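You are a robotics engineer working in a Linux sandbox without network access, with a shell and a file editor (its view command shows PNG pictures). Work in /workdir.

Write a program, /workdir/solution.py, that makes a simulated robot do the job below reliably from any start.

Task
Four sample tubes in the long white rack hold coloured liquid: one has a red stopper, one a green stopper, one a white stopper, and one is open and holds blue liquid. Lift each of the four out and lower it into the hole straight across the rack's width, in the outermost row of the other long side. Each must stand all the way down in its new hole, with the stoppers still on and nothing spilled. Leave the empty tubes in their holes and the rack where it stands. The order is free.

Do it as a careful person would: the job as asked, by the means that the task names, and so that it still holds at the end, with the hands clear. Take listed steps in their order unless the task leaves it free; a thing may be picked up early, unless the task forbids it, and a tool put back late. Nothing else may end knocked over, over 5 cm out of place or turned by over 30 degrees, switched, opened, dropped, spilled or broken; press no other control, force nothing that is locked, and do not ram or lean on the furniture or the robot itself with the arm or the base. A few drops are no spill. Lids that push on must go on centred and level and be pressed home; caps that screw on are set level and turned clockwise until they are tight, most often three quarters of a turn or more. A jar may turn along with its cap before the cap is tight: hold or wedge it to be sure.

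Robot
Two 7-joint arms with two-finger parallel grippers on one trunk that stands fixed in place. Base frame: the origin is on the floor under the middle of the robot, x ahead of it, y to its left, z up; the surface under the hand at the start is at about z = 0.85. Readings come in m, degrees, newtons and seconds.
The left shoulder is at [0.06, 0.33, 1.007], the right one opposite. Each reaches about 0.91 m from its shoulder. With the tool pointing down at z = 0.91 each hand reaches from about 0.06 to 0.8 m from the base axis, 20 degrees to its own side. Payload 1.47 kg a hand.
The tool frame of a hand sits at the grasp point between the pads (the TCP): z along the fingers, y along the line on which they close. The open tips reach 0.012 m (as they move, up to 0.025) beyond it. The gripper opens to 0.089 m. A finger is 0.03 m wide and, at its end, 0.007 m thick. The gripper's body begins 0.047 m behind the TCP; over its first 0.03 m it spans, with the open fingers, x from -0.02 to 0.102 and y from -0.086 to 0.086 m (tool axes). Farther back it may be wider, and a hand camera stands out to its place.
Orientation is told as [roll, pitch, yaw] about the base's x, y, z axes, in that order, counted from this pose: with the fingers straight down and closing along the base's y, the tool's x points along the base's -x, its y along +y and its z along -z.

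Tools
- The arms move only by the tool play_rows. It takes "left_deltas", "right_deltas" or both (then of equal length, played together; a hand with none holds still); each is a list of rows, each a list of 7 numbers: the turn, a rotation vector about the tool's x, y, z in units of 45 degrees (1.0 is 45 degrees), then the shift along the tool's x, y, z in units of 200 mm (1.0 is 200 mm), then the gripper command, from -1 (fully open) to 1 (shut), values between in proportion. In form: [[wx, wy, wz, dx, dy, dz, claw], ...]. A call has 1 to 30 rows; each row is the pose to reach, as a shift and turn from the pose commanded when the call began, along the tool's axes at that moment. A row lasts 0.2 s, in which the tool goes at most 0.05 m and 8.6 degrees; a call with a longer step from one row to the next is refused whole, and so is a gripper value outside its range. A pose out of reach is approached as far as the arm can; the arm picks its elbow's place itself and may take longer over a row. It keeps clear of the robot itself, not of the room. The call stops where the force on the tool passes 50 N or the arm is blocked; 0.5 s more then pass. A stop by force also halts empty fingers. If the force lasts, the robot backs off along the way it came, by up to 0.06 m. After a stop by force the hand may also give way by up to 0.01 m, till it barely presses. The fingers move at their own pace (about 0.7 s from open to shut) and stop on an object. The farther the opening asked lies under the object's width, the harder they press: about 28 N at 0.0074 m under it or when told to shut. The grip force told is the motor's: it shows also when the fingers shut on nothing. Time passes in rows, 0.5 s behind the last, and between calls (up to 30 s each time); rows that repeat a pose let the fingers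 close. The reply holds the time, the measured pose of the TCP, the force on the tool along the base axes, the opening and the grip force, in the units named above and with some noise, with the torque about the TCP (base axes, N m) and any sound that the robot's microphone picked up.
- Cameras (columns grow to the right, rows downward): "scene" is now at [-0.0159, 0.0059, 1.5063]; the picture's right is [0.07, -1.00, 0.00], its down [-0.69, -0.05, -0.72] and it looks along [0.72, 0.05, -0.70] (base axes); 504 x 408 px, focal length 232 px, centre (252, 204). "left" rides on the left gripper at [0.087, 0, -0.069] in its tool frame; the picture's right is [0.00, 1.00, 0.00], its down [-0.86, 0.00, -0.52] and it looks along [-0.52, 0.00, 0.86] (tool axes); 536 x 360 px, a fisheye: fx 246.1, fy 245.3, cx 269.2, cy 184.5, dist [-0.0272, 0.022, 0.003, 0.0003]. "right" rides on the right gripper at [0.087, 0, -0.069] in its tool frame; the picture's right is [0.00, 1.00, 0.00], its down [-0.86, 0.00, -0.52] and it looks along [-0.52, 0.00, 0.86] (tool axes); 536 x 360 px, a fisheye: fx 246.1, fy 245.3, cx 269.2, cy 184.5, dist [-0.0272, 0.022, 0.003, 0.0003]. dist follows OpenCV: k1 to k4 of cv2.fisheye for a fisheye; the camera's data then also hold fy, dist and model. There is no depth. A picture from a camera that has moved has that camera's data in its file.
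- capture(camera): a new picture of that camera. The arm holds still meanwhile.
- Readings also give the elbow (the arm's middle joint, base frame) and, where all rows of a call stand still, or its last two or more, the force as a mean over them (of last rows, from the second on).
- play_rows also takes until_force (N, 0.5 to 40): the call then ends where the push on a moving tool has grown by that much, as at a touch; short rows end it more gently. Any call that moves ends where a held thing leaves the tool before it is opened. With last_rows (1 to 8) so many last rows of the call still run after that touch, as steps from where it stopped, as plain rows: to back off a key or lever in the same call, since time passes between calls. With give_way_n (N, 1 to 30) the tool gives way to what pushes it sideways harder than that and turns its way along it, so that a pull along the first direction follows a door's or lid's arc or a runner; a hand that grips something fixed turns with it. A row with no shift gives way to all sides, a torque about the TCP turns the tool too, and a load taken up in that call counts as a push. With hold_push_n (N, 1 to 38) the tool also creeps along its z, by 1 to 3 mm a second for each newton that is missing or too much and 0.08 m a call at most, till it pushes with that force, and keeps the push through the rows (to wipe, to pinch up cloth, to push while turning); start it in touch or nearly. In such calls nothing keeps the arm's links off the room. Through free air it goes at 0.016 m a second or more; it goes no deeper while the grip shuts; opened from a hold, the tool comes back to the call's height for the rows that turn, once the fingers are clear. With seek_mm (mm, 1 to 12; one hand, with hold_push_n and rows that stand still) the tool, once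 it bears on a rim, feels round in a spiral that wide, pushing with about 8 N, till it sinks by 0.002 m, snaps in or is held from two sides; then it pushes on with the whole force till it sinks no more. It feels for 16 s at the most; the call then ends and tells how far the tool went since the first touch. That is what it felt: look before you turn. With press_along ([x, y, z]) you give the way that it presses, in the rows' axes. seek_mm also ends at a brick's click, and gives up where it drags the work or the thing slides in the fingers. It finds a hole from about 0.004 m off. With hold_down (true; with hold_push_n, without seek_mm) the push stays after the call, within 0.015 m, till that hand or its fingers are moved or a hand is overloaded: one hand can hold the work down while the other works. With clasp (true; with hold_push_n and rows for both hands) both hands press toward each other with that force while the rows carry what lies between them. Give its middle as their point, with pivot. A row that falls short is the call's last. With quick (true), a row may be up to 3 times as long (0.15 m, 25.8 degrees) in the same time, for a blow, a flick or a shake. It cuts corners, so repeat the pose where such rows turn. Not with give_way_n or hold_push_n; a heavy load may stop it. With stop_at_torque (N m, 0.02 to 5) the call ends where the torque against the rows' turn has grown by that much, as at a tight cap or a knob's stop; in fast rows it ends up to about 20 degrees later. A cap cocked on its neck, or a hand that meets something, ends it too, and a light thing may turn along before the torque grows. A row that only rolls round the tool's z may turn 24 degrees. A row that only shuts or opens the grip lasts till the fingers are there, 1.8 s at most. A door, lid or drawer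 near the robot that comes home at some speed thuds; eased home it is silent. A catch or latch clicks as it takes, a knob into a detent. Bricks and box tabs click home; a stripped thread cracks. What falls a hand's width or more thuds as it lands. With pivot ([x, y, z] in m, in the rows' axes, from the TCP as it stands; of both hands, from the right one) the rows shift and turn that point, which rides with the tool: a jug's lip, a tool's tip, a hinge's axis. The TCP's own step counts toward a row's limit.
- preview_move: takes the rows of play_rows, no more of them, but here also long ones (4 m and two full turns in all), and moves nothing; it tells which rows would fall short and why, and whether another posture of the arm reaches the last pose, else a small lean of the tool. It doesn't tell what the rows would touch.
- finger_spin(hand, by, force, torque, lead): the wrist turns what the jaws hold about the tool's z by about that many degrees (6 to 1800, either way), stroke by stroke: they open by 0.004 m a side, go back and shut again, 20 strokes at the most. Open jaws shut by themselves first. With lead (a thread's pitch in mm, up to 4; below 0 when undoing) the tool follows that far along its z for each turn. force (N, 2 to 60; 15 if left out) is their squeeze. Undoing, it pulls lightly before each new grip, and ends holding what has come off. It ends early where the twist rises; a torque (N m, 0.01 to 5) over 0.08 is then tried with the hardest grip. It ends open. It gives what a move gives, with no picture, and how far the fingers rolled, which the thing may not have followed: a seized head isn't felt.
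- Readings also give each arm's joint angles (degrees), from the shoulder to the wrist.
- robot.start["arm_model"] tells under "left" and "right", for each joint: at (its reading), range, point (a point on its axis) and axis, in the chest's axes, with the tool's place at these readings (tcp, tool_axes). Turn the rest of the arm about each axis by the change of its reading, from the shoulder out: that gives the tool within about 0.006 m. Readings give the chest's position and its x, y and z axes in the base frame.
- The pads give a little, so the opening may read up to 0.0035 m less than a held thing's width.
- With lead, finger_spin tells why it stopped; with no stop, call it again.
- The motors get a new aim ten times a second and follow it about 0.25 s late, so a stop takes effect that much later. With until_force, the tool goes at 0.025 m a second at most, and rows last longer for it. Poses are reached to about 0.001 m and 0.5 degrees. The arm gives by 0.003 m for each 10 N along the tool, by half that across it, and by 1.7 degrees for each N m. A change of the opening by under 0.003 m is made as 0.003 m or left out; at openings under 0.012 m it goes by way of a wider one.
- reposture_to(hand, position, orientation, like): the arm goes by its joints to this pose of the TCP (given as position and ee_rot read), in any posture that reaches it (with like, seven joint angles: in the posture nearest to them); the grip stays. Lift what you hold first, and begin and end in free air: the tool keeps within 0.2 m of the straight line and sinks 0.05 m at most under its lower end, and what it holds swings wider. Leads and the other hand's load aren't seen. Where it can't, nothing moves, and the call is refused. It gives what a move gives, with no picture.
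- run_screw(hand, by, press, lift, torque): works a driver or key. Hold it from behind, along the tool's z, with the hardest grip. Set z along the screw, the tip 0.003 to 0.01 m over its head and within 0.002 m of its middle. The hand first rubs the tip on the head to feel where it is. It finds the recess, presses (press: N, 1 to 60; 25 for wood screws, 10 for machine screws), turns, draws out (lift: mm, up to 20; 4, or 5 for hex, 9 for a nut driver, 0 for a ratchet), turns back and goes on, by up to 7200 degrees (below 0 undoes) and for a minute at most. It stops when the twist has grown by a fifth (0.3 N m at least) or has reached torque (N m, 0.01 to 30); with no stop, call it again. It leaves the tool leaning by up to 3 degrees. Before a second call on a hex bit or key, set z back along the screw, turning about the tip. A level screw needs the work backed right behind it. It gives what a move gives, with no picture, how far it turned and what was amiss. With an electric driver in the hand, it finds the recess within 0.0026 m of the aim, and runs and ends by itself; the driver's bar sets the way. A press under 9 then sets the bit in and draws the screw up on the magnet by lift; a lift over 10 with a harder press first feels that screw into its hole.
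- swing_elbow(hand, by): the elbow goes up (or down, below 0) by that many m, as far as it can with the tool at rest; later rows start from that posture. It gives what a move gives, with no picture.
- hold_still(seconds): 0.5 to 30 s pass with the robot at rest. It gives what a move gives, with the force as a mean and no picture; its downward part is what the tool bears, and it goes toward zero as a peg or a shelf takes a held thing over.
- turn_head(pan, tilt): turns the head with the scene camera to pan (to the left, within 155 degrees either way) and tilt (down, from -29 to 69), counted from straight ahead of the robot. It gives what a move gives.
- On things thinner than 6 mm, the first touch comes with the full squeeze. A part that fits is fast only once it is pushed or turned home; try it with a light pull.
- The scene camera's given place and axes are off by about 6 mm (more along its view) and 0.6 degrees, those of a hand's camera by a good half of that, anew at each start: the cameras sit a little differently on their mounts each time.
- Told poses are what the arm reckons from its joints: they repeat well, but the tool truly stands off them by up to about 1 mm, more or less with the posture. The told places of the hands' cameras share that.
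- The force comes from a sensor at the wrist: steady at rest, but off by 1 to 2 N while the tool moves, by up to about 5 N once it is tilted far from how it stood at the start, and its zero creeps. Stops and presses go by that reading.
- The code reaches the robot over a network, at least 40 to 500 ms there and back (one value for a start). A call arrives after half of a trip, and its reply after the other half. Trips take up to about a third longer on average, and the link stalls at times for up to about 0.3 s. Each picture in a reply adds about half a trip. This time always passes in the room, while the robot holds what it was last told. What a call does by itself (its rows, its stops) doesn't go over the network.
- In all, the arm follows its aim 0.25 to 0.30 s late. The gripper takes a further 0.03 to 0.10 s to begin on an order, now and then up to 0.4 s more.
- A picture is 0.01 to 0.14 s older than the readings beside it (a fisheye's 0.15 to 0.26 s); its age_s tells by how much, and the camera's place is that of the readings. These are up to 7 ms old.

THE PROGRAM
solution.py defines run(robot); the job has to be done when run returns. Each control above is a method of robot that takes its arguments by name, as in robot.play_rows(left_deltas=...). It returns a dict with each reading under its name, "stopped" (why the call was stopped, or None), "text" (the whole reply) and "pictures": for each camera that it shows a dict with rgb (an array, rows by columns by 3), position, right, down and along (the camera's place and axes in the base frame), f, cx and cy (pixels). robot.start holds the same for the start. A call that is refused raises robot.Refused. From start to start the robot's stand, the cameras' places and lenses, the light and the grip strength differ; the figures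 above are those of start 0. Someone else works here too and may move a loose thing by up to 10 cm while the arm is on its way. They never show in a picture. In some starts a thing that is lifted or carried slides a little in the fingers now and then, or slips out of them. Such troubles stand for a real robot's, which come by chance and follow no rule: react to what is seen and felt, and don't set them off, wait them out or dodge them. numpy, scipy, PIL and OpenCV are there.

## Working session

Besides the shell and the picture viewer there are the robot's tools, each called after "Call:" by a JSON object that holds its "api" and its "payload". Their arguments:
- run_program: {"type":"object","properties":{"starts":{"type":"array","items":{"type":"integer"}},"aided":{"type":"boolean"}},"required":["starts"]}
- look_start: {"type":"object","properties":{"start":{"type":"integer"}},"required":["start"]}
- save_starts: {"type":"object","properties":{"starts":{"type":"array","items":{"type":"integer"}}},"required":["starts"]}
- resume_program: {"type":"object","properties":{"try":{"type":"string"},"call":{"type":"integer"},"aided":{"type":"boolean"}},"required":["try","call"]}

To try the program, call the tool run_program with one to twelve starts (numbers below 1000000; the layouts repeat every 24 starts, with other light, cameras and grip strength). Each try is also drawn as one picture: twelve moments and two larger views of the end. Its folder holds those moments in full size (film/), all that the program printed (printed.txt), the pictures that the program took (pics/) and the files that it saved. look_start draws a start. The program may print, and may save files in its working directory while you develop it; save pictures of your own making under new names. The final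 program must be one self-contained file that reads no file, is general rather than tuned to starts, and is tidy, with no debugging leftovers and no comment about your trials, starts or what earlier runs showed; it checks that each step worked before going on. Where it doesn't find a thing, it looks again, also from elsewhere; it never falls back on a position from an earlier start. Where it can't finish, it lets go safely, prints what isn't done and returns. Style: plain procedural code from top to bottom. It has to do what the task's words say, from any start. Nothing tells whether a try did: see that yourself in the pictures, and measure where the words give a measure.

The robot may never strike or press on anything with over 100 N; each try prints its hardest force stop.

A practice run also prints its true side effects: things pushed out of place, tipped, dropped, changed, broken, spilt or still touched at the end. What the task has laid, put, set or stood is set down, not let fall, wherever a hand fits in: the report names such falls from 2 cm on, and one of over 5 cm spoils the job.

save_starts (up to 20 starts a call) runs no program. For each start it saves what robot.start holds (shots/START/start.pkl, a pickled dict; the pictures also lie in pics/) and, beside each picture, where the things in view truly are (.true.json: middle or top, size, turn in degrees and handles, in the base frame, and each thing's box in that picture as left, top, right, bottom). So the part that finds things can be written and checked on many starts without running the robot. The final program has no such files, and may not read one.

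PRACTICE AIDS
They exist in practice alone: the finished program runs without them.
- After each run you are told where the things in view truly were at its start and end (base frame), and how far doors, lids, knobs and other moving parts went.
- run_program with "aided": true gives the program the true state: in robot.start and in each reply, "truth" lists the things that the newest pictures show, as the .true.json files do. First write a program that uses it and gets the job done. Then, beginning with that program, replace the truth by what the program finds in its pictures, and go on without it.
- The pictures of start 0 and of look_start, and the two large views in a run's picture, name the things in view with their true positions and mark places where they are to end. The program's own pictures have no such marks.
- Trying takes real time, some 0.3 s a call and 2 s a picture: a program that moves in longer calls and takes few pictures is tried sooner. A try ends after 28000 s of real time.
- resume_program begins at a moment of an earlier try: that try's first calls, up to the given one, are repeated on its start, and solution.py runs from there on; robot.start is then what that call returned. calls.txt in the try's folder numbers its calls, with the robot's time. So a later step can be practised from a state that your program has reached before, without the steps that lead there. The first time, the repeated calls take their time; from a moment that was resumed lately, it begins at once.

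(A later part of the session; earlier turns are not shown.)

```bash
cd /workdir; cat dev/sol.py
```

```text
"""Moves the four sample tubes straight across the rack with one hand, guided by that hand's camera.

Poses are 4 x 4 matrices and lengths are in metres. The rack's frame lies in the middle of its top
plate: x across the rows, away from the robot, y along them, z up. A place is (row, column).
"""
from types import SimpleNamespace

import cv2
import numpy as np
from scipy.ndimage import gaussian_filter, map_coordinates
from scipy.spatial.transform import Rotation

# The rack and its tubes. Tops are heights over the plate for a tube that stands all the way down.
BENCH_HEIGHT = 0.85
RACK_HEIGHT = 0.1025
ROWS, COLUMNS = 4, 15
ROW_PITCH, COLUMN_PITCH = 0.02162, 0.01522
HOLE_RADIUS = 0.0067
HOLE_DEPTH = 0.0645
TUBE_RADIUS = 0.006
TUBE_TOP = 0.0355
STOPPER_TOP = 0.0465
OUTER_PLACES = [(row, column) for row in (0, ROWS - 1) for column in range(COLUMNS)]

# The least score by which each sample counts as seen.
SAMPLES = {'red-stoppered': 0.35, 'green-stoppered': 0.2, 'white-stoppered': 0.8, 'open blue': 0.1}

# The hand.
UP = np.array([0.0, 0.0, 1.0])
TOOL_DOWN = np.diag([-1.0, 1.0, -1.0])
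CAMERA_PLACE = np.array([0.0867, 0.0, -0.0686])
CAMERA_AXES = Rotation.from_euler('zy', [90, -31.15], degrees=True).as_matrix()
SIDES = {'left': 1, 'right': -1}

# Openings. Glass is held firmly; a stopper lightly, so that it gives in the fingers before it is levered off.
WIDE, NARROW, LIGHT, FIRM = 0.089, 0.026, 0.012, 0.005

# Joint angles with the elbow out, in which an arm covers the middle of the bench far from its limits.
POSTURE = [-25, 50, 90, 90, -50, 100, -110]

# Places of the TCP over the bench, for the left hand; the right one mirrors them.
PARKED = (0.33, 0.36, 1.2)
LOOKOUTS = [(0.42, 0.05, 1.2), (0.58, 0.15, 1.2), (0.5, 0.35, 1.2), (0.3, 0.2, 1.2)]

# Views of the rack: the TCP's place in the rack's frame, and the tool's pitch in degrees.
SURVEY = [((0.01, 0.0, 0.13), 0), ((-0.012, 0.05, 0.1), -25), ((-0.012, -0.05, 0.1), -25)]
SURVEY_SHIFTS = [(0, 0, 0), (-0.015, 0.02, 0), (-0.03, -0.02, 0.01)]

# Heights over the plate. In the end columns the fingertips have to stay above the rack's end wall.
TCP_CLEAR = 0.09
TCP_GRIP, TCP_GRIP_AT_END = 0.0345, 0.042
FOOT_CLEAR, FOOT_NEAR = 0.066, 0.025

# The way down a hole: the foot's height, the length of a row, and the force that counts as a touch.
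DESCENT = [(0.003, 0.003, 2), (-0.022, 0.001, 1.5), (-0.046, 0.001, 1.5), (-HOLE_DEPTH - 0.004, 0.001, 1.5)]

# Sideways offsets, tried in turn while the foot catches on a hole's rim.
NUDGES = 0.0008 * np.array([(0, 0, 0), (0, 0, 0), (1, 0, 0), (-1, 0, 0), (0, 1, 0), (0, -1, 0),
                            (1.5, 1, 0), (-1.5, -1, 0), (1.5, -1, 0), (-1.5, 1, 0)])
ATTEMPTS = 3


class Trouble(Exception):
    """A step did not work."""


# Geometry

def frame(position=(0, 0, 0), axes=np.eye(3)):
    pose = np.eye(4)
    pose[:3, :3], pose[:3, 3] = axes, position
    return pose


def turn(rotation_vector):
    return Rotation.from_rotvec(rotation_vector).as_matrix()


def into(pose, points):
    return (points - pose[:3, 3]) @ pose[:3, :3]


def out_of(pose, points):
    return points @ pose[:3, :3].T + pose[:3, 3]


def distance(pose, other):
    return np.linalg.norm(pose[:3, 3] - other[:3, 3])


def unit(vectors):
    return vectors / np.linalg.norm(vectors, axis=-1, keepdims=True)


def circle(radius, angles):
    return radius * np.stack([np.cos(angles), np.sin(angles), 0 * angles], -1)


def flat_grid(half_x, half_y, cell):
    x, y = np.mgrid[-half_x:half_x + cell / 2:cell, -half_y:half_y + cell / 2:cell]
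    return np.stack([x, y, 0 * x], -1)


def hole(row, column):
    """The middle of a hole's mouth in the rack's frame."""
    row, column = np.broadcast_arrays(row, column)
    return np.stack([(row - (ROWS - 1) / 2) * ROW_PITCH, (column - (COLUMNS - 1) / 2) * COLUMN_PITCH, 0 * row], -1)


# Fitting outlines to pictures

def project(picture, points):
    """The pixels of points in the camera's frame, through the fisheye lens."""
    radius = np.hypot(points[..., 0], points[..., 1]) + 1e-12
    angle = np.arctan2(radius, points[..., 2])
    bent = angle * np.polyval([*picture['dist'][::-1], 1], angle ** 2)
    return points[..., :2] * (bent / radius)[..., None] * [picture['f'], picture['fy']] + [picture['cx'], picture['cy']]


def colours(picture, points):
    """The colours seen at a two-dimensional array of points in the camera's frame."""
    pixels = project(picture, points).astype(np.float32)
    return cv2.remap(picture['rgb'], pixels[..., 0], pixels[..., 1], cv2.INTER_LINEAR).astype(np.float32)


def gradient_of(grey):
    return [gaussian_filter(grey.astype(float), 0.8, order=order) for order in ((0, 1), (1, 0))]


def trace(picture, lines):
    """The middle pixel and the normal of each piece of some polylines. Normals point from dark to bright."""
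    corners = project(picture, lines)
    along = unit(np.diff(corners, axis=-2))
    return (corners[..., 1:, :] + corners[..., :-1, :]) / 2, along[..., ::-1] * [-1, 1]


def slope_at(gradient, pixels, normals):
    right, down = (map_coordinates(part, [pixels[..., 1], pixels[..., 0]], order=3) for part in gradient)
    return right * normals[..., 0] + down * normals[..., 1]


def find_edges(gradient, pixels, normals, reach, least_slope):
    """How many pixels along each normal the steepest edge lies; infinity where there is none."""
    steps = np.arange(-reach, reach + 0.01, 0.5)
    slopes = slope_at(gradient, pixels[..., None, :] + normals[..., None, :] * steps[:, None], normals[..., None, :])
    peak = slopes[..., 1:-1].argmax(-1)
    before, top, after = (np.take_along_axis(slopes, peak[..., None] + k, -1)[..., 0] for k in range(3))
    offsets = steps[peak + 1] + 0.25 * (after - before) / np.maximum(2 * top - before - after, 1e-6)
    return np.where((top > least_slope) & (top > before) & (top > after), offsets, np.inf)


def fit_outline(picture, gradient, outline, spread, reaches, least_slope):
    """Robustly fits the polylines outline(x) to the picture's edges, for x of about the size of spread.

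    Blur lets dark shapes swell or shrink a little, which is fitted along with x.
    Gives x and the share of the outline that then lies on an edge.
    """
    x = np.zeros(len(spread))
    for reach in reaches:
        pixels, normals = trace(picture, outline(x * spread))
        offsets = find_edges(gradient, pixels, normals, reach, least_slope).ravel()
        found = np.isfinite(offsets)
        shifts = [trace(picture, outline((x + 0.01 * axis) * spread))[0] - pixels for axis in np.eye(len(x))]
        effects = [(shift * normals).sum(-1).ravel() / 0.01 for shift in shifts]
        jacobian = np.array([*effects, np.full(len(offsets), 0.3)])[:, found]
        misses = offsets[found]
        for _ in range(6):
            weighted = jacobian * 10 / (1 + (5 * misses / reach) ** 2)
            step = np.linalg.solve(weighted @ jacobian.T + np.eye(len(x) + 1), weighted @ offsets[found] - [*x, 0])
            misses = offsets[found] - step @ jacobian
        x += step[:-1]
    return x * spread, np.sum(abs(misses) < 0.5) / len(offsets)


# Seeing the rack

def rims(rows, columns):
    centres = hole(np.array(rows)[:, None], np.array(columns))
    return centres[..., None, :] + circle(HOLE_RADIUS, np.linspace(0, 2 * np.pi, 25))


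def search_rack(picture, camera):
    """The rack's rough pose in the base frame, from matching its grid of holes to the picture as seen from above."""
    cell = 0.002
    plate, area = flat_grid(0.042, 0.116, cell), flat_grid(0.26, 0.26, cell)
    centres = hole(np.arange(ROWS)[:, None], np.arange(COLUMNS)).reshape(-1, 3)
    gap = np.linalg.norm(plate[:, :, None] - centres, axis=-1).min(-1) - HOLE_RADIUS
    template = np.clip(gap / cell + 0.5, 0, 1).astype(np.float32)
    best, pose = -np.inf, None
    for height in BENCH_HEIGHT + RACK_HEIGHT + np.arange(-0.015, 0.016, 0.005):
        middle = camera[:3, 3] + camera[:3, 2] * (height - camera[2, 3]) / camera[2, 2]
        grey = colours(picture, into(camera, middle + area)).mean(2)
        detail = np.clip(grey - gaussian_filter(grey, 3), -8, 8)
        for yaw in range(-90, 90, 3):
            turned = cv2.warpAffine(detail, cv2.getRotationMatrix2D([len(area) // 2] * 2, -yaw, 1), detail.shape)
            _, score, _, (j, i) = cv2.minMaxLoc(cv2.matchTemplate(turned, template, cv2.TM_CCOEFF))
            if score > best:
                best, pose = score, frame(middle, turn(UP * np.radians(yaw))) @ frame(area[i, j] - plate[0, 0])
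    return pose


def fit_rack(picture, guess):
    """Refines the rack's pose in the camera's frame on the rims of its holes. Gives None if they don't fit."""
    gradient = gradient_of(np.log(np.maximum(picture['rgb'].mean(2), 60)))
    for _ in range(3):
        x, share = fit_outline(picture, gradient,
                               lambda x: out_of(guess @ frame(x[:3], turn(x[3:])), rims(range(ROWS), range(COLUMNS))),
                               np.repeat([0.005, 0.01], 3), (4, 3, 2, 1.5, 1.5), 0.015)
        guess = guess @ frame(x[:3], turn(x[3:]))
        # The grid repeats, so make sure that no shift by whole holes covers more rims.
        beyond = out_of(guess, rims(range(-3, ROWS + 3), range(-7, COLUMNS + 7)))
        seen = np.mean(abs(find_edges(gradient, *trace(picture, beyond), 1.5, 0.015)) < 0.5, -1)
        covered = np.lib.stride_tricks.sliding_window_view(seen ** 2, (ROWS, COLUMNS)).sum((2, 3))
        if covered.max() < covered[3, 7] + 0.5:
            return guess if share > 0.5 else None
        guess = guess @ frame(hole(*np.unravel_index(covered.argmax(), covered.shape)) - hole(3, 7))
    return None


def finger_edges(opening):
    """The outlines of the two wide open fingers in the tool's frame, as the hand's camera sees them."""
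    ends = np.array([[(0.017, 0.0062, 0.0062), (0.017, 0.0062, -0.0058)],
                     [(0.017, 0.002, 0.0082), (0.017, 0.0052, 0.0082)],
                     [(-0.009, 0, 0.0099), (0.009, 0, 0.0099)],
                     [(-0.0134, 0, -0.02), (-0.0134, 0, 0.006)]]) + [0, opening / 2, 0]
    lines = np.linspace(ends[:, 0], ends[:, 1], 11, axis=1)
    return np.concatenate([lines[:, ::-1], lines * [1, -1, 1]])


def fit_mount(views, opening):
    """The camera's true pose on the hand: its axes from the plate being level, its place from the fingers."""
    in_tool = [view.tool[2, :3] for view in views] + list(np.eye(3))
    in_camera = [view.rack[:3, 2] for view in views] + list(CAMERA_AXES)
    axes = Rotation.align_vectors(in_tool, in_camera, [1] * len(views) + [0.05] * 3)[0].as_matrix()
    # Only the fingers are dark in all the views.
    brightest = np.max([view.picture['rgb'].mean(2) for view in views], 0)
    shift, share = fit_outline(views[0].picture, gradient_of(np.minimum(brightest, np.median(brightest))),
                               lambda x: into(frame(CAMERA_PLACE + x, axes), finger_edges(opening)),
                               np.full(3, 0.005), (20, 14, 10, 6, 4, 2, 1.5), 4)
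    return frame(CAMERA_PLACE + shift, axes) if share > 0.6 else None


# Seeing the tubes

def purity(rgb, channel):
    """How far one colour channel stands out over the other two, as the upper quartile of each row of colours."""
    others = np.delete(rgb, channel, -1).max(-1)
    return np.percentile((rgb[..., channel] - others) / (rgb[..., channel] + 0.1), 75, axis=-1)


def sample_scores(view):
    """For each sample, how much each outer hole looks as if that sample stood in it."""
    def seen(points):
        return colours(view.picture, out_of(view.rack, points))

    plate = np.percentile(seen(hole(np.arange(ROWS - 1)[:, None] + 0.5, np.arange(COLUMNS))), 70, axis=(0, 1))
    mouths = hole(*np.transpose(OUTER_PLACES))[:, None]
    disc = np.concatenate([circle(radius, np.arange(12) * np.pi / 6) for radius in (0.002, 0.0045)])
    stopper = seen(mouths + disc + UP * STOPPER_TOP) / plate
    sight = into(view.rack, np.zeros(3)) - mouths
    wall = circle(TUBE_RADIUS, np.arctan2(sight[..., 1], sight[..., 0]) + np.linspace(-0.8, 0.8, 7))
    liquid = seen(np.hstack([mouths + wall + UP * height for height in np.linspace(0, 0.007, 8)])) / plate
    dark, bright = np.percentile(stopper.min(-1), [15, 85], axis=1)
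    return purity(stopper, 0), purity(stopper, 1), dark - (bright - dark), purity(liquid, 2)


def find_samples(views):
    """The places of the samples that the views agree on."""
    places = {}
    for (name, least), scores in zip(SAMPLES.items(), np.mean([sample_scores(view) for view in views], 0)):
        score, place = max(pair for pair in zip(scores, OUTER_PLACES) if pair[1] not in places.values())
        if score > least:
            places[name] = place
    return places


def tube_profile(picture, mount, start, length):
    """The colour pattern down a held tube's near side (lip, label, liquid), in steps of a quarter millimetre."""
    depths = start + np.arange(0, length, 0.00025)
    wall = circle(TUBE_RADIUS, np.radians(np.linspace(-45, 45, 19))) + depths[:, None, None] * UP
    profile = np.log(colours(picture, into(mount, wall)).mean(1) + 10)
    return profile - gaussian_filter(profile, (16, 0))


def find_slide(picture, mount, tube):
    """How far the tube has slid down in the fingers since it was gripped, or None if it isn't seen."""
    before = tube_profile(tube.picture, mount, tube.lip - 0.004, 0.032)
    now = tube_profile(picture, mount, tube.lip - 0.014, 0.072)
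    scores = cv2.matchTemplate(now, before, cv2.TM_CCOEFF_NORMED).ravel()
    return scores.argmax() * 0.00025 - 0.01 if scores.max() > 0.7 else None


def foot_edges(mount, foot):
    """The outline of the dark part of a held tube's round foot, in the camera's frame."""
    upward = unit(-foot)
    centre = foot + upward * TUBE_RADIUS
    sight = unit(centre - mount[:3, 3])
    side = unit(np.cross(upward, sight))
    bend = centre + circle(0.95 * TUBE_RADIUS, np.linspace(0, np.pi, 19)) @ [side, np.cross(side, sight), sight]
    wall = np.linspace(0.003, 0.03, 10)[:, None] * upward
    return into(mount, np.concatenate([bend[0] + wall[::-1], bend, bend[-1] + wall]))


def find_foot(picture, mount, depth):
    """Where the held tube's foot, known to lie at this depth, is in the tool's frame, or None if it isn't seen."""
    gradient = gradient_of(picture['rgb'].min(2))
    guesses = flat_grid(0.025, 0.005, 0.001).reshape(-1, 3) + UP * depth
    outlines = np.array([foot_edges(mount, guess) for guess in guesses])
    guess = guesses[slope_at(gradient, *trace(picture, outlines)).sum(1).argmax()]
    shift, share = fit_outline(picture, gradient, lambda x: foot_edges(mount, guess + [*x, 0]),
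                               np.full(2, 0.002), (2.5, 2, 1.5), 5)
    return guess + [*shift, 0] if share > 0.6 else None


# Moving the hand

def reading(rig, name):
    return rig.readings[f'{rig.hand}_{name}']


def tool_pose(rig):
    axes = Rotation.from_euler('xyz', reading(rig, 'ee_rot'), degrees=True).as_matrix() @ TOOL_DOWN
    return frame(reading(rig, 'position'), axes)


def use_hand(rig, hand):
    rig.hand = hand
    rig.aim, rig.opening, rig.mount = tool_pose(rig), WIDE, frame(CAMERA_PLACE, CAMERA_AXES)


def try_move(rig, goal, step=0.04, **guard):
    """Moves the hand straight to a pose and lets it settle. Tells whether it got there without a stop."""
    change = np.linalg.inv(rig.aim) @ goal
    shift, twist = change[:3, 3], Rotation.from_matrix(change[:3, :3]).as_rotvec(degrees=True)
    count = int(np.clip(np.ceil(max(np.linalg.norm(shift) / step, np.linalg.norm(twist) / 8)), 1, 28))
    parts = [*(np.arange(count) + 1) / count, 1, 1]
    rows = [np.r_[twist * part / 45, shift * part / 0.2, 1 - 2 * rig.opening / WIDE].tolist() for part in parts]
    rig.readings = rig.robot.play_rows(**{f'{rig.hand}_deltas': rows}, **guard)
    heard = str(rig.readings.get('heard'))
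    rig.stopper_off = 'pop' in heard or rig.stopper_off and 'snap' not in heard
    reached = tool_pose(rig)
    arrived = not rig.readings['stopped'] and distance(reached, goal) < 0.004
    # After a touch, the robot's aim stays on the line of the move.
    part = 1 if arrived else into(rig.aim, reached[:3, 3]) @ shift / max(shift @ shift, 1e-9)
    on_line = rig.aim @ frame(shift * part, turn(np.radians(twist) * part))
    rig.aim = on_line if distance(reached, on_line) < 0.0018 else reached
    return arrived


def move(rig, goal, step=0.04, **guard):
    """Moves the hand to a pose, with a second go if it falls short without having touched anything."""
    for _ in range(2):
        if try_move(rig, goal, step, **guard):
            return
        if rig.readings['stopped']:
            raise Trouble(rig.readings['stopped'])
    raise Trouble('the hand does not reach its place')


def set_fingers(rig, opening):
    rig.opening = opening
    try_move(rig, rig.aim)


def holds_tube(rig):
    return rig.opening < NARROW and rig.opening + 0.0007 < reading(rig, 'width') < 0.017


def over_bench(rig, place):
    return frame(np.multiply(place, [1, SIDES[rig.hand], 1]), TOOL_DOWN)


def over_rack(rig, point, pitch=0):
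    """The tool's pose at a point of the rack's frame, pointing down, with the fingers closing along the rows."""
    yaw = np.degrees(np.arctan2(rig.rack[1, 0], rig.rack[0, 0]))
    axes = Rotation.from_euler('yz', [pitch, yaw], degrees=True).as_matrix() @ TOOL_DOWN
    return frame(out_of(rig.rack, np.multiply(point, [1, 1, 0])) + UP * point[2], axes)


def upright_at(rig, tube, point):
    """The tool's pose that holds the tube upright with its foot at a point of the rack's frame."""
    return over_rack(rig, point) @ frame(axes=turn(np.cross(unit(tube.foot), UP))) @ frame(-tube.foot)


def offset_from(rig, place, point=np.zeros(3)):
    """Where a point of the tool's frame is, counted from a hole's mouth along the rack's axes."""
    return into(rig.rack, out_of(tool_pose(rig), point)) - hole(*place)


def rise(rig, height, **guard):
    """Takes the TCP straight up until it is at least this far over the plate."""
    lift = rig.rack[2, 3] + height - rig.aim[2, 3]
    if lift > 0.001:
        move(rig, frame(UP * lift) @ rig.aim, 0.01, **guard)


# Looking

def look(rig):
    """Takes a picture and measures the rack in it, searching all of it if need be. Gives None if no rack is seen."""
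    picture = rig.robot.capture(camera=rig.hand)['pictures'][rig.hand]
    tool = tool_pose(rig)
    camera = tool @ rig.mount
    seen = None if rig.rack is None else fit_rack(picture, np.linalg.inv(camera) @ rig.rack)
    if seen is None:
        seen = fit_rack(picture, np.linalg.inv(camera) @ search_rack(picture, camera))
    if seen is None:
        return None
    rig.rack = camera @ seen
    return SimpleNamespace(picture=picture, tool=tool, rack=seen)


def look_around(rig):
    """Looks for the rack from one lookout after another. Tells whether it was found."""
    return any(try_move(rig, over_bench(rig, lookout)) and look(rig) for lookout in LOOKOUTS)


def take_up(rig, hand):
    """Parks the other hand and brings this one over the bench in its working posture."""
    use_hand(rig, 'left' if hand == 'right' else 'right')
    try_move(rig, over_bench(rig, PARKED))
    use_hand(rig, hand)
    move(rig, over_bench(rig, LOOKOUTS[0]))
    try:
        rig.readings = rig.robot.reposture_to(hand=hand, position=rig.aim[:3, 3].tolist(), orientation=[0, 0, 0],
                                              like=POSTURE)
    except rig.robot.Refused as refusal:
        print(f'The {hand} arm keeps its posture: {refusal}')


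def choose_hand(rig):
    """Finds the rack and takes up the hand on its side."""
    use_hand(rig, 'left')
    if not look(rig):
        for hand in SIDES:
            take_up(rig, hand)
            if look_around(rig):
                break
        else:
            raise Trouble('the rack was not found')
    take_up(rig, 'left' if rig.rack[1, 3] > 0.02 else 'right')


def survey(rig):
    """Views the rack from three sides to calibrate the camera and find the samples; again from elsewhere if need be."""
    places = {}
    rig.opening = WIDE
    for shift in SURVEY_SHIFTS:
        views = [try_move(rig, over_rack(rig, np.add(point, shift), pitch)) and look(rig) for point, pitch in SURVEY]
        if not all(views):
            look_around(rig)
            continue
        mount = fit_mount(views, reading(rig, 'width'))
        if mount is not None:
            rig.mount, rig.rack = mount, views[-1].tool @ mount @ views[-1].rack
            places = find_samples(views)
        if len(places) == len(SAMPLES):
            break
    return places


# Handling a tube

def grip(rig, name, place):
    """Grips the top of the tube that stands at a place, and notes how it sits in the hand."""
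    grip_height = TCP_GRIP_AT_END if place[1] in (0, COLUMNS - 1) else TCP_GRIP
    rig.opening, rig.stopper_off = NARROW, False
    for _ in range(4):
        rise(rig, TCP_CLEAR)
        move(rig, over_rack(rig, hole(*place) + UP * TCP_CLEAR))
        if not look(rig) or np.hypot(*offset_from(rig, place)[:2]) > 0.003:
            continue
        try_move(rig, over_rack(rig, hole(*place) + UP * grip_height), 0.005, until_force=4)
        if look(rig) and all(abs(offset_from(rig, place) - UP * grip_height) < [0.002, 0.001, 0.0015]):
            break
    else:
        raise Trouble('the fingers could not be centred on the tube')
    set_fingers(rig, LIGHT if 'stopper' in name else FIRM)
    view = look(rig)
    if not view or not holds_tube(rig):
        raise Trouble('the grip did not take')
    height = offset_from(rig, place)[2]
    return SimpleNamespace(source=place, picture=view.picture, lip=height - TUBE_TOP, foot=UP * (height + HOLE_DEPTH))


def check_hold(rig):
    if not holds_tube(rig):
        raise Trouble('the tube has left the fingers')
    if rig.stopper_off:
        raise Trouble('the stopper has come off')


def lift(rig, tube, height):
    """Draws the held tube straight up until its foot is at least this far over the plate."""
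    rise(rig, height + tube.foot[2], until_force=4)
    check_hold(rig)


def against_plate(rig, foot):
    """Whether the camera sees the foot against the white plate. Against anything darker its glass tip doesn't show."""
    eye, foot = into(rig.rack, out_of(tool_pose(rig), np.array([rig.mount[:3, 3], foot])))
    behind = eye + (foot - eye) * eye[2] / (eye[2] - foot[2])
    return foot[2] > 0.015 and all(abs(behind[:2]) < hole(ROWS - 1, COLUMNS - 1)[:2] + 0.005)


def watch(rig, tube):
    """Measures the rack and the held tube anew. Tells whether both were seen."""
    check_hold(rig)
    view = look(rig)
    slide = view and find_slide(view.picture, rig.mount, tube)
    if slide is None:
        return False
    tube.foot[2] = tube.lip + TUBE_TOP + HOLE_DEPTH + slide
    foot = find_foot(view.picture, rig.mount, tube.foot[2]) if against_plate(rig, tube.foot) else tube.foot
    if foot is not None:
        tube.foot = foot
    return foot is not None


def line_up(rig, tube, place, height):
    """Brings the foot to a height over a hole. Only the tube's own hole is approached without seeing it."""
    for _ in range(4):
        move(rig, upright_at(rig, tube, hole(*place) + UP * height), 0.01)
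        seen = watch(rig, tube) or place == tube.source
        miss = np.linalg.norm(offset_from(rig, place, tube.foot) - UP * height)
        if seen and miss < 0.001 + 0.04 * height:
            return
        if miss > 0.008:
            lift(rig, tube, FOOT_CLEAR)
            move(rig, upright_at(rig, tube, hole(*place) + UP * FOOT_CLEAR), 0.01)
    raise Trouble('the tube could not be lined up with the hole')


def stand(rig, tube, place):
    """Lifts the held tube clear of the others, carries it over a hole and lowers it to the hole's floor."""
    lift(rig, tube, FOOT_CLEAR)
    line_up(rig, tube, place, FOOT_CLEAR)
    for nudge in NUDGES:
        line_up(rig, tube, place, FOOT_NEAR)
        mouth = hole(*place) + nudge
        touched = not all(try_move(rig, upright_at(rig, tube, mouth + UP * height), step, until_force=force)
                          for height, step, force in DESCENT)
        seen = watch(rig, tube)
        if (touched or seen) and abs(offset_from(rig, place, tube.foot)[2] + HOLE_DEPTH) < 0.003:
            return
        lift(rig, tube, FOOT_NEAR)
    raise Trouble('the tube does not go down the hole')


def press_stopper_on(rig, tube):
    """Presses the held stopper back into its tube, which has dropped into the hole under the hand, till it snaps."""
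    place = min(np.ndindex(ROWS, COLUMNS), key=lambda place: np.hypot(*offset_from(rig, place)[:2]))
    set_fingers(rig, FIRM)
    for nudge in 2 * NUDGES[:6]:
        above = offset_from(rig, place)[2] + 0.012
        rise(rig, above)
        look(rig)
        mouth = hole(*place) + nudge
        move(rig, over_rack(rig, mouth + UP * above))
        if try_move(rig, over_rack(rig, mouth + UP * (tube.lip + TUBE_TOP)), 0.002, until_force=2):
            break
        try_move(rig, rig.aim, hold_push_n=20, seek_mm=2)
        if not rig.stopper_off:
            break


def let_go(rig):
    """Takes the load off the tube, opens the fingers and draws them straight up."""
    rig.opening = NARROW
    try_move(rig, rig.aim)
    rise(rig, TCP_CLEAR)


def across(place):
    return ROWS - 1 - place[0], place[1]


def transfer(rig, name, source):
    """Moves a tube across the rack. If that fails, it is stood back in its own hole, or else in one between the two."""
    try:
        tube = grip(rig, name, source)
    except Trouble as trouble:
        print(f'The {name} tube: {trouble}.')
        return let_go(rig)
    for place in (across(source), across(source), source, *[(row, source[1]) for row in range(1, ROWS - 1)]):
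        try:
            stand(rig, tube, place)
            break
        except Trouble as trouble:
            print(f'The {name} tube at hole {place}: {trouble}.')
            if rig.stopper_off or not holds_tube(rig):
                break
    else:
        raise Trouble(f'no hole takes the {name} tube, which stays in the hand')
    if rig.stopper_off and holds_tube(rig):
        press_stopper_on(rig, tube)
    if rig.stopper_off:
        print(f'Not done: the stopper of the {name} tube is not back on.')
    let_go(rig)


def run(robot):
    rig = SimpleNamespace(robot=robot, readings=robot.start, rack=None, stopper_off=False)
    sources, places = {}, {}
    try:
        choose_hand(rig)
        sources = places = survey(rig)
        for name in ATTEMPTS * list(SAMPLES):
            if name in places and places[name] == sources.setdefault(name, places[name]):
                transfer(rig, name, places[name])
                places = survey(rig)
        try_move(rig, over_bench(rig, PARKED))
    except (Trouble, robot.Refused) as trouble:
        print(f'Stopped: {trouble}.')
    undone = [name for name in SAMPLES if name not in sources or places.get(name) != across(sources[name])]
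    print(f"Not done: the {', '.join(undone)} tube." if undone else 'All four tubes stand in their new holes.')
```

```bash
cd /workdir; ls runs/023_start117 runs/023_start117/pics | head -100; cat dev/tail.py; cat runs/023_start117/printed.txt
```

```text
runs/023_start117:
calls.txt
film
film.png
log.txt
pics
printed.txt
solution.py
views.pkl

runs/023_start117/pics:
000_left.json
000_left.png
000_right.json
000_right.png
000_scene.json
000_scene.png
001_left.json
001_left.png
008_right.json
008_right.png
010_right.json
010_right.png
013_right.json
013_right.png
015_right.json
015_right.png
018_right.json
018_right.png
020_right.json
020_right.png
024_right.json
024_right.png
027_right.json
027_right.png
034_right.json
034_right.png
040_right.json
040_right.png
042_right.json
042_right.png
044_right.json
044_right.png
047_right.json
047_right.png
049_right.json
049_right.png
052_right.json
052_right.png
056_right.json
056_right.png
059_right.json
059_right.png
066_right.json
066_right.png
071_right.json
071_right.png
074_right.json
074_right.png
076_right.json
076_right.png
078_right.json
078_right.png
081_right.json
081_right.png
083_right.json
083_right.png
088_right.json
088_right.png
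095_right.json
095_right.png
102_right.json
102_right.png
104_right.json
104_right.png
106_right.json
106_right.png
108_right.json
108_right.png
111_right.json
111_right.png
113_right.json
113_right.png
117_right.json
117_right.png
119_right.json
119_right.png
122_right.json
122_right.png
126_right.json
126_right.png
129_right.json
129_right.png
133_right.json
133_right.png
139_right.json
139_right.png
143_right.json
143_right.png
146_right.json


import pickle, time
_LOG=open('log.txt','w'); _V=[]
np.set_printoptions(precision=2,suppress=True,linewidth=250)
def _p(*a): print(*a,file=_LOG,flush=True)
_try_move=try_move
def try_move(rig,goal,step=0.04,**g):
    r=_try_move(rig,goal,step,**g); T=tool_pose(rig); R=rig.readings
    snd=[l for l in R['text'].split('\n') if 'sound' in l or 'heard' in l or 'out of reach' in l]; snd and print(R['t'],*snd)
    _p('move',R['t'],rig.hand,T[:3,3]*1e3,'err',(T[:3,3]-goal[:3,3])*1e3,Rotation.from_matrix(T[:3,:3]@goal[:3,:3].T).as_rotvec(degrees=True),'F',R.get(rig.hand+'_mean force',R[rig.hand+'_force']),'w',reading(rig,'width'),reading(rig,'grasp_force'),g,r,(R['stopped'] or '')[:250].replace('the force on the tool changed by as much as was asked','FORCE'),*snd,'J',R[rig.hand+'_joint angles'],'aimerr',(T[:3,3]-rig.aim[:3,3])*1e3,R.get('heard',''))
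    return r
_look=look
def look(rig):
    v=_look(rig)
    if v is None: print(rig.readings['t'],'no rack'); _p('   nolook'); return v
    _V.append(v); _p('   look',rig.rack[:3,3]*1e3,Rotation.from_matrix(rig.rack[:3,:3]).as_rotvec(degrees=True)); return v
_watch=watch
def watch(rig,tube):
    r=_watch(rig,tube); sl=(tube.foot[2]-tube.lip-TUBE_TOP-HOLE_DEPTH)*1e3; (abs(sl)>1 or not r or np.hypot(*tube.foot[:2])>0.0025) and print(rig.readings['t'],'watch',r,'slide %.1f'%sl,tube.foot*1e3); _p('   watch',r,'foot',tube.foot*1e3,'slide %.2f'%((tube.foot[2]-tube.lip-TUBE_TOP-HOLE_DEPTH)*1e3),'off',offset_from(rig,(0,tube.source[1]),tube.foot)*1e3); return r
_fs=find_samples
def find_samples(views):
    r=_fs(views); S=np.mean([sample_scores(v) for v in views],0); _p('   samples',r,np.sort(S,1)[:,-2:].ravel()); return r
_fm=fit_mount
def fit_mount(views,o):
    r=_fm(views,o); _p('   mount',None if r is None else ((r[:3,3]-CAMERA_PLACE)*1e3,Rotation.from_matrix(r[:3,:3]@CAMERA_AXES.T).as_rotvec(degrees=True))); return r
_run=run
def run(robot):
    try: _run(robot)
    finally: pickle.dump([vars(v) for v in _V],open('views.pkl','wb'))
133.9 heard: pop
The white-stoppered tube at hole (0, 3): the stopper has come off.
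Not done: the stopper of the white-stoppered tube is not back on.
253.0 watch False slide 0.0 [ 0.    0.   98.97]
254.6 watch False slide 0.0 [ 0.    0.   98.97]
256.2 watch False slide 0.0 [ 0.    0.   98.97]
257.9 watch False slide 0.0 [ 0.    0.   98.97]
The white-stoppered tube at hole (0, 3): the tube could not be lined up with the hole.
259.6 watch False slide 0.0 [ 0.    0.   98.97]
261.2 watch False slide 0.0 [ 0.    0.   98.97]
262.9 watch False slide 0.0 [ 0.    0.   98.97]
264.5 watch False slide 0.0 [ 0.    0.   98.97]
The white-stoppered tube at hole (0, 3): the tube could not be lined up with the hole.
267.4 watch False slide 0.0 [ 0.    0.   98.97]
269.9 watch False slide 0.0 [ 0.    0.   98.97]
284.1 watch True slide 22.7 [  0.     0.   121.72]
286.0 heard: thud
Not done: the white-stoppered tube.
```

```bash
cd /workdir; awk '$1=="move"{t=$2} t>95 && t<200' runs/023_start117/log.txt | sed -e 's/ J \[.*\] aimerr/ aimerr/' | cut -c1-260 | head -70; grep -n "" runs/023_start117/calls.txt | sed -n 76,112p | cut -c1-160
```

```text
move 98.1 right [ 431.8  -16.1 1029.3] err [0.06 0.1  0.22] [ 0.1  -0.16  0.16] F [0.24, 0.15, -0.08] w 0.0136 3.5 {'until_force': 1.5} True  aimerr [0.06 0.1  0.22] 
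move 104.2 right [ 431.8  -16.3 1004.2] err [ 0.06 -0.1  -0.88] [ 0.1  -0.16  0.16] F [0.34, 0.03, -0.56] w 0.0136 3.6 {'until_force': 1.5} True  aimerr [ 0.06 -0.1  -0.88] 
move 109.2 right [432.1 -16.2 986.6] err [ 0.36 -0.    4.02] [ 0.1  -0.16  0.16] F [0.1, 0.5, 0.1] w 0.0136 3.2 {'until_force': 1.5} False stopped in row 21 (right hand): FORCE; the commanded pose now lies on the row's line, as far along as the tool got aimerr
   look [464.06  -0.72 952.31] [ 0.06 -0.02  0.2 ]
   watch True foot [ 0.41  0.7  98.96] slide 0.00 off [  0.67  -0.03 -64.65]
move 111.0 right [431.9 -16.1 986.7] err [0.16 0.1  0.1 ] [ 0.1  -0.16  0.16] F [-0.03, 0.3, -0.28] w 0.0262 0.2 {} True  aimerr [0.16 0.1  0.1 ] 
move 113.3 right [ 431.6  -16.2 1042.2] err [-0.14 -0.   -0.11] [ 0.1  -0.16  0.16] F [-0.09, -0.29, -0.36] w 0.0262 0.1 {} True  aimerr [-0.14 -0.   -0.11] 
move 114.8 right [ 474.1   -1.1 1082.1] err [ 0.04 -0.41 -0.22] [-0.   0.1  0.1] F [0.75, -0.24, 0.05] w 0.0889 0.1 {} True  aimerr [ 0.04 -0.41 -0.22] 
   look [463.94  -0.96 951.86] [ 0.07 -0.    0.2 ]
move 117.0 right [ 451.2   48.6 1051.6] err [-0.57 -0.4  -0.32] [-0.   0.2  0.1] F [0.35, 0.12, -0.4] w 0.0889 0.0 {} True  aimerr [-0.57 -0.4  -0.32] 
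   look [464.14  -1.06 951.98] [-0.03  0.08  0.23]
move 119.1 right [ 452.3  -51.3 1051.8] err [-0.04 -0.19 -0.22] [-0.    0.1   0.07] F [0.02, -0.77, -0.15] w 0.0889 0.1 {} True  aimerr [-0.04 -0.19 -0.22] 
   look [463.76  -1.14 951.94] [-0.03  0.18  0.18]
   mount (array([2.06, 2.84, 1.99]), array([0.18, 0.02, 0.16]))
   samples {'red-stoppered': (0, 9), 'green-stoppered': (0, 6), 'white-stoppered': (3, 3), 'open blue': (3, 0)} [0.11 0.57 0.   0.37 0.78 1.05 0.02 0.37]
move 121.5 right [ 496.8  -62.2 1042.1] err [ 0.27 -0.28  0.15] [-0.1  -0.1   0.19] F [0.24, -0.32, -0.43] w 0.0255 0.2 {} True  aimerr [ 0.27 -0.28  0.15] 
   look [464.09  -1.   952.36] [ 0.01 -0.01  0.16]
move 125.4 right [496.4 -61.9 986.5] err [-0.29 -0.11 -0.35] [-0.2  -0.1   0.14] F [0.19, -0.29, -0.11] w 0.0255 0.0 {'until_force': 4} True  aimerr [-0.29 -0.11 -0.35] 
   look [463.79  -0.97 952.32] [-0.01 -0.04  0.17]
move 127.3 right [496.4 -61.9 986.5] err [-0.29 -0.11 -0.35] [-0.2  -0.1   0.14] F [0.13, -0.37, -0.07] w 0.0136 3.4 {} True  aimerr [-0.29 -0.11 -0.35] 
   look [463.77  -1.01 952.22] [-0.01  0.    0.17]
move 133.9 right [ 496.7  -61.9 1116.7] err [ 0.01 -0.11 -0.29] [-0.2  -0.2   0.14] F [0.04, -0.28, -0.33] w 0.0136 3.4 {'until_force': 4} True  heard: pop aimerr [ 0.01 -0.11 -0.29] pop
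move 135.4 right [ 496.7  -61.9 1116.7] err [ 0.01 -0.11 -0.29] [-0.2  -0.2   0.14] F [0.08, -0.33, -0.32] w 0.0136 22.9 {} True  aimerr [ 0.01 -0.11 -0.29] 
move 136.9 right [ 496.8  -62.  1128.6] err [ 0.11 -0.21 -0.09] [-0.2  -0.2   0.14] F [0.15, -0.32, -0.45] w 0.0136 22.4 {} True  aimerr [ 0.11 -0.21 -0.09] 
   look [464.44  -1.05 951.84] [-0.06  0.07  0.16]
move 138.5 right [ 496.9  -62.  1128.6] err [-0.14 -0.16  0.26] [-0.2  -0.2   0.14] F [0.19, -0.21, -0.56] w 0.0136 22.6 {} True  aimerr [-0.14 -0.16  0.26] 
move 144.2 right [ 497.3  -61.4 1011. ] err [ 0.26  0.44 24.86] [-0.1  -0.1   0.14] F [0.1, -0.3, 0.6] w 0.0136 22.3 {'until_force': 2} False stopped in row 25 (right hand): FORCE; the commanded pose now lies on the row's line, as far along as the tool got aim
move 151.0 right [497.2 -60.  977.6] err [  0.16   1.84 -33.4 ] [-0.5  -0.5   0.23] F [-0.01, -1.07, 7.56] w 0.0136 21.8 {'hold_push_n': 20, 'seek_mm': 2} False stopped in row 3 (right hand): it sank and bears again, or is held from two sides; the commanded po
move 152.5 right [497.8 -60.  989. ] err [ 0.6   0.   -0.58] [0. 0. 0.] F [-0.13, -0.38, -0.42] w 0.0136 22.7 {} True  aimerr [ 0.6   0.   -0.58] 
   look [463.91  -0.08 952.35] [ 0.04 -0.02  0.25]
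move 154.3 right [496.7 -60.5 990. ] err [ 0.1   0.32 -0.06] [-0.3  -0.1   0.15] F [0.2, -0.34, -0.05] w 0.0136 22.0 {} True  aimerr [ 0.1   0.32 -0.06] 
move 155.8 right [496.5 -60.5 986.7] err [-0.1   0.32  0.1 ] [-0.3  -0.1   0.15] F [0.02, -0.17, -0.08] w 0.0136 22.2 {'until_force': 2} True  aimerr [-0.1   0.32  0.1 ] 
move 157.5 right [496.5 -60.6 986.7] err [-0.1   0.22  0.1 ] [ 0.1  -0.2   0.15] F [0.18, 0.12, 0.04] w 0.0259 0.1 {} True  aimerr [-0.1   0.22  0.1 ] 
move 159.8 right [ 496.7  -60.9 1042.4] err [ 0.1  -0.08  0.05] [ 0.1  -0.2   0.15] F [0.24, -0.42, -0.32] w 0.0259 0.1 {} True  aimerr [ 0.1  -0.08  0.05] 
move 161.3 right [ 474.3    0.1 1082.3] err [ 0.39  0.13 -0.05] [0.   0.   0.05] F [0.37, 0.15, 0.03] w 0.0889 0.1 {} True  aimerr [ 0.39  0.13 -0.05] 
   look [464.42  -0.37 952.16] [-0.   -0.14  0.26]
move 163.5 right [ 452.1   49.5 1051.7] err [-0.09 -0.07 -0.43] [ 0.   -0.1  -0.06] F [0.26, 0.45, -0.47] w 0.0889 0.0 {} True  aimerr [-0.09 -0.07 -0.43] 
   look [464.48  -0.28 951.68] [ 0.02 -0.    0.31]
move 165.6 right [ 452.5  -50.2 1051.8] err [-0.25  0.15  0.14] [ 0.09  0.   -0.07] F [-0.24, -0.57, -0.23] w 0.0889 0.1 {} True  aimerr [-0.25  0.15  0.14] 
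   look [464.    -0.15 952.18] [0.02 0.1  0.22]
   mount (array([2.05, 2.6 , 1.96]), array([0.16, 0.04, 0.05]))
   samples {'red-stoppered': (0, 9), 'green-stoppered': (0, 6), 'white-stoppered': (3, 3), 'open blue': (3, 0)} [0.11 0.57 0.   0.37 0.82 1.05 0.03 0.38]
move 167.9 right [ 496.3 -105.8 1041.7] err [-0.62  0.75 -0.4 ] [-0.    0.1   0.07] F [0.27, -0.37, -0.26] w 0.0255 0.0 {} True  aimerr [-0.62  0.75 -0.4 ] 
   look [463.52  -0.02 952.51] [0.07 0.17 0.38]
move 171.3 right [ 496.3 -106.1  994. ] err [-0.37  0.24 -0.28] [-0.1  -0.    0.02] F [0.02, -0.11, -0.19] w 0.0255 0.1 {'until_force': 4} True  aimerr [-0.37  0.24 -0.28] 
   look [463.52  -0.09 952.31] [ 0.03 -0.02  0.37]
move 173.2 right [ 496.3 -106.1  994.1] err [-0.37  0.24 -0.18] [-0.1  -0.    0.02] F [0.06, -0.17, -0.03] w 0.0123 18.8 {} True  aimerr [-0.37  0.24 -0.18] 
   look [463.47  -0.12 952.24] [0.05 0.   0.39]
move 179.9 right [ 496.5 -106.1 1125.2] err [-0.17  0.24  0.5 ] [-0.1  -0.    0.02] F [0.14, -0.04, -0.38] w 0.0123 18.7 {'until_force': 4} True  aimerr [-0.17  0.24  0.5 ] 
move 182.5 right [ 432.1 -106.6 1124. ] err [ 0.33  0.28 -0.6 ] [-0.1  -0.    0.01] F [0.15, -0.12, -0.18] w 0.0123 19.0 {} True  aimerr [ 0.33  0.28 -0.6 ] 
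   look [463.9   -0.02 952.15] [-0.01 -0.25  0.31]
   watch True foot [ -0.56  -0.3  106.46] slide 0.00 off [ 0.91 -0.37 65.51]
move 185.1 right [ 432.1 -106.6 1083.1] err [ 0.06  0.13 -0.39] [-0.26 -0.3   0.09] F [0.26, -0.02, -0.35] w 0.0123 18.7 {} True  aimerr [ 0.06  0.13 -0.39] 
   look [463.87   0.03 952.33] [0.06 0.09 0.43]
   watch True foot [ -0.56  -0.31 106.46] slide 0.00 off [ 0.38 -0.32 24.37]
move 188.3 right [ 432.4 -106.3 1061.4] err [ 0.17  0.45 -0.34] [-0.27 -0.3  -0.03] F [0.17, 0.08, -0.05] w 0.0123 18.7 {'until_force': 2} True  aimerr [ 0.17  0.45 -0.34] 
move 190.9 right [ 432.2 -106.3 1053.6] err [-0.03  0.45 16.86] [-0.07  0.2  -0.03] F [0.3, 0.2, -0.3] w 0.0123 18.5 {'until_force': 1.5} False stopped in row 10 (right hand): FORCE; the commanded pose now lies on the row's line, as far along as the tool got a
   look [463.65   0.07 952.56] [0.16 0.   0.39]
   watch True foot [ -0.56  -0.31 106.46] slide 0.00 off [-0.11  0.24 -5.13]
move 193.7 right [ 431.5 -106.6 1084.5] err [-0.73  0.15  0.48] [-0.07  0.1  -0.03] F [0.56, -0.18, -0.16] w 0.0123 19.0 {'until_force': 4} True  aimerr [-0.73  0.15  0.48] 
move 195.0 right [ 431.5 -106.6 1084.4] err [-0.44  0.08  0.67] [-0.07  0.2   0.01] F [0.6, -0.16, -0.12] w 0.0123 19.3 {} True  aimerr [-0.44  0.08  0.67] 
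   look [463.41   0.09 952.42] [ 0.06 -0.04  0.36]
   watch True foot [ -0.59  -0.27 106.46] slide 0.00 off [-0.48 -0.01 25.67]
move 198.2 right [ 431.5 -106.  1061.7] err [-0.15  0.65 -0.03] [-0.05  0.18  0.04] F [0.35, -0.18, -0.39] w 0.0123 19.1 {'until_force': 2} True  aimerr [-0.15  0.65 -0.03] 
76:76 157.5 s play_rows
77:77 159.8 s play_rows
78:78 161.3 s play_rows
79:79 161.4 s capture
80:80 163.5 s play_rows
81:81 163.7 s capture
82:82 165.6 s play_rows
83:83 165.7 s capture
84:84 167.9 s play_rows
85:85 168.1 s capture
86:86 171.3 s play_rows
87:87 171.5 s capture
88:88 173.2 s play_rows
89:89 173.3 s capture
90:90 179.9 s play_rows
91:91 182.5 s play_rows
92:92 182.6 s capture
93:93 185.1 s play_rows
94:94 185.2 s capture
95:95 188.3 s play_rows
96:96 190.9 s play_rows
97:97 191.2 s capture
98:98 193.7 s play_rows
99:99 195.0 s play_rows
100:100 195.1 s capture
101:101 198.2 s play_rows
102:102 200.9 s play_rows
103:103 201.0 s capture
104:104 203.5 s play_rows
105:105 204.8 s play_rows
106:106 205.1 s capture
107:107 208.1 s play_rows
108:108 214.4 s play_rows
109:109 220.5 s play_rows
110:110 225.6 s play_rows
111:111 225.7 s capture
112:112 227.5 s play_rows
```

```bash
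cd /workdir; sed -n 58,72p runs/023_start117/calls.txt; cat dev/exp4.py; cat dev/exp5.py; python3 - <<'E'
from PIL import Image
import glob
fs=sorted(glob.glob('runs/023_start117/pics/0[5-8]*_right.png'))
print(fs)
E
```

```text
58 119.2 s capture
59 121.5 s play_rows
60 121.6 s capture
61 125.4 s play_rows
62 125.5 s capture
63 127.3 s play_rows
64 127.4 s capture
65 133.9 s play_rows
66 135.4 s play_rows
67 136.9 s play_rows
68 137.1 s capture
69 138.5 s play_rows
70 144.2 s play_rows
71 151.0 s play_rows
72 152.5 s play_rows

def _run(robot):
    rig = SimpleNamespace(robot=robot, readings=robot.start, rack=None, stopper_off=False)
    use_hand(rig,'right'); set_fingers(rig,0.0)
    print(reading(rig,'width'),reading(rig,'grasp_force'),tool_pose(rig)[2,3])
    for k,d in enumerate([0.01]*13):
        r=try_move(rig,frame(UP*d)@rig.aim,0.01,until_force=4)
        print(k,r,tool_pose(rig)[2,3],reading(rig,'width'),reading(rig,'grasp_force'),rig.readings['stopped'] or '',end=' | ')
        if not r: break
    robot.hold_still(seconds=2); robot.capture(camera='right')

YAW=[0]
_or=over_rack
def over_rack(rig,point,pitch=0): return _or(rig,point,pitch)@frame(axes=turn(UP*np.radians(YAW[0])))
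def _run(robot):
    rig = SimpleNamespace(robot=robot, readings=robot.start, rack=None, stopper_off=False)
    choose_hand(rig); P=survey(rig)
    for k in range(40):
        name=['open blue','red-stoppered','open blue','green-stoppered','white-stoppered'][k%5]; src=P[name]
        YAW[0]=[3,-9,-2,-15,6,-5,9][k%7]*(1 if src[1]==0 else 0.3)
        try:
            tube=grip(rig,name,src); w0,f=reading(rig,'width'),reading(rig,'grasp_force')
            lift(rig,tube,0.03); v=look(rig); s=find_slide(v.picture,rig.mount,tube)
            w1=reading(rig,"width")
            print(name[0]+f'{f:.0f}'+(f'({w0*1e3:.1f}>{w1*1e3:.1f})' if w0!=w1 else '')+(f's={s}' if s is None or abs(s)>0.0003 else ''),end=' ')
            tube.foot[2]+=s or 0
            for n in NUDGES:
                move(rig,upright_at(rig,tube,hole(*src)+n+UP*0.004),0.01)
                all(try_move(rig,upright_at(rig,tube,hole(*src)+n+UP*h),0.001,until_force=f) for h,_,f in DESCENT[1:])
                if offset_from(rig,src,tube.foot)[2]<-0.06: break
                print('c',end=' '); lift(rig,tube,0.004)
        except Trouble as t:
            print(name,'TROUBLE',str(t)[:70],end=' | ')
        let_go(rig)
['runs/023_start117/pics/052_right.png', 'runs/023_start117/pics/056_right.png', 'runs/023_start117/pics/059_right.png', 'runs/023_start117/pics/066_right.png', 'runs/023_start117/pics/071_right.png', 'runs/023_start117/pics/074_right.png', 'runs/023_start117/pics/076_right.png', 'runs/023_start117/pics/078_right.png', 'runs/023_start117/pics/081_right.png', 'runs/023_start117/pics/083_right.png', 'runs/023_start117/pics/088_right.png']
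```

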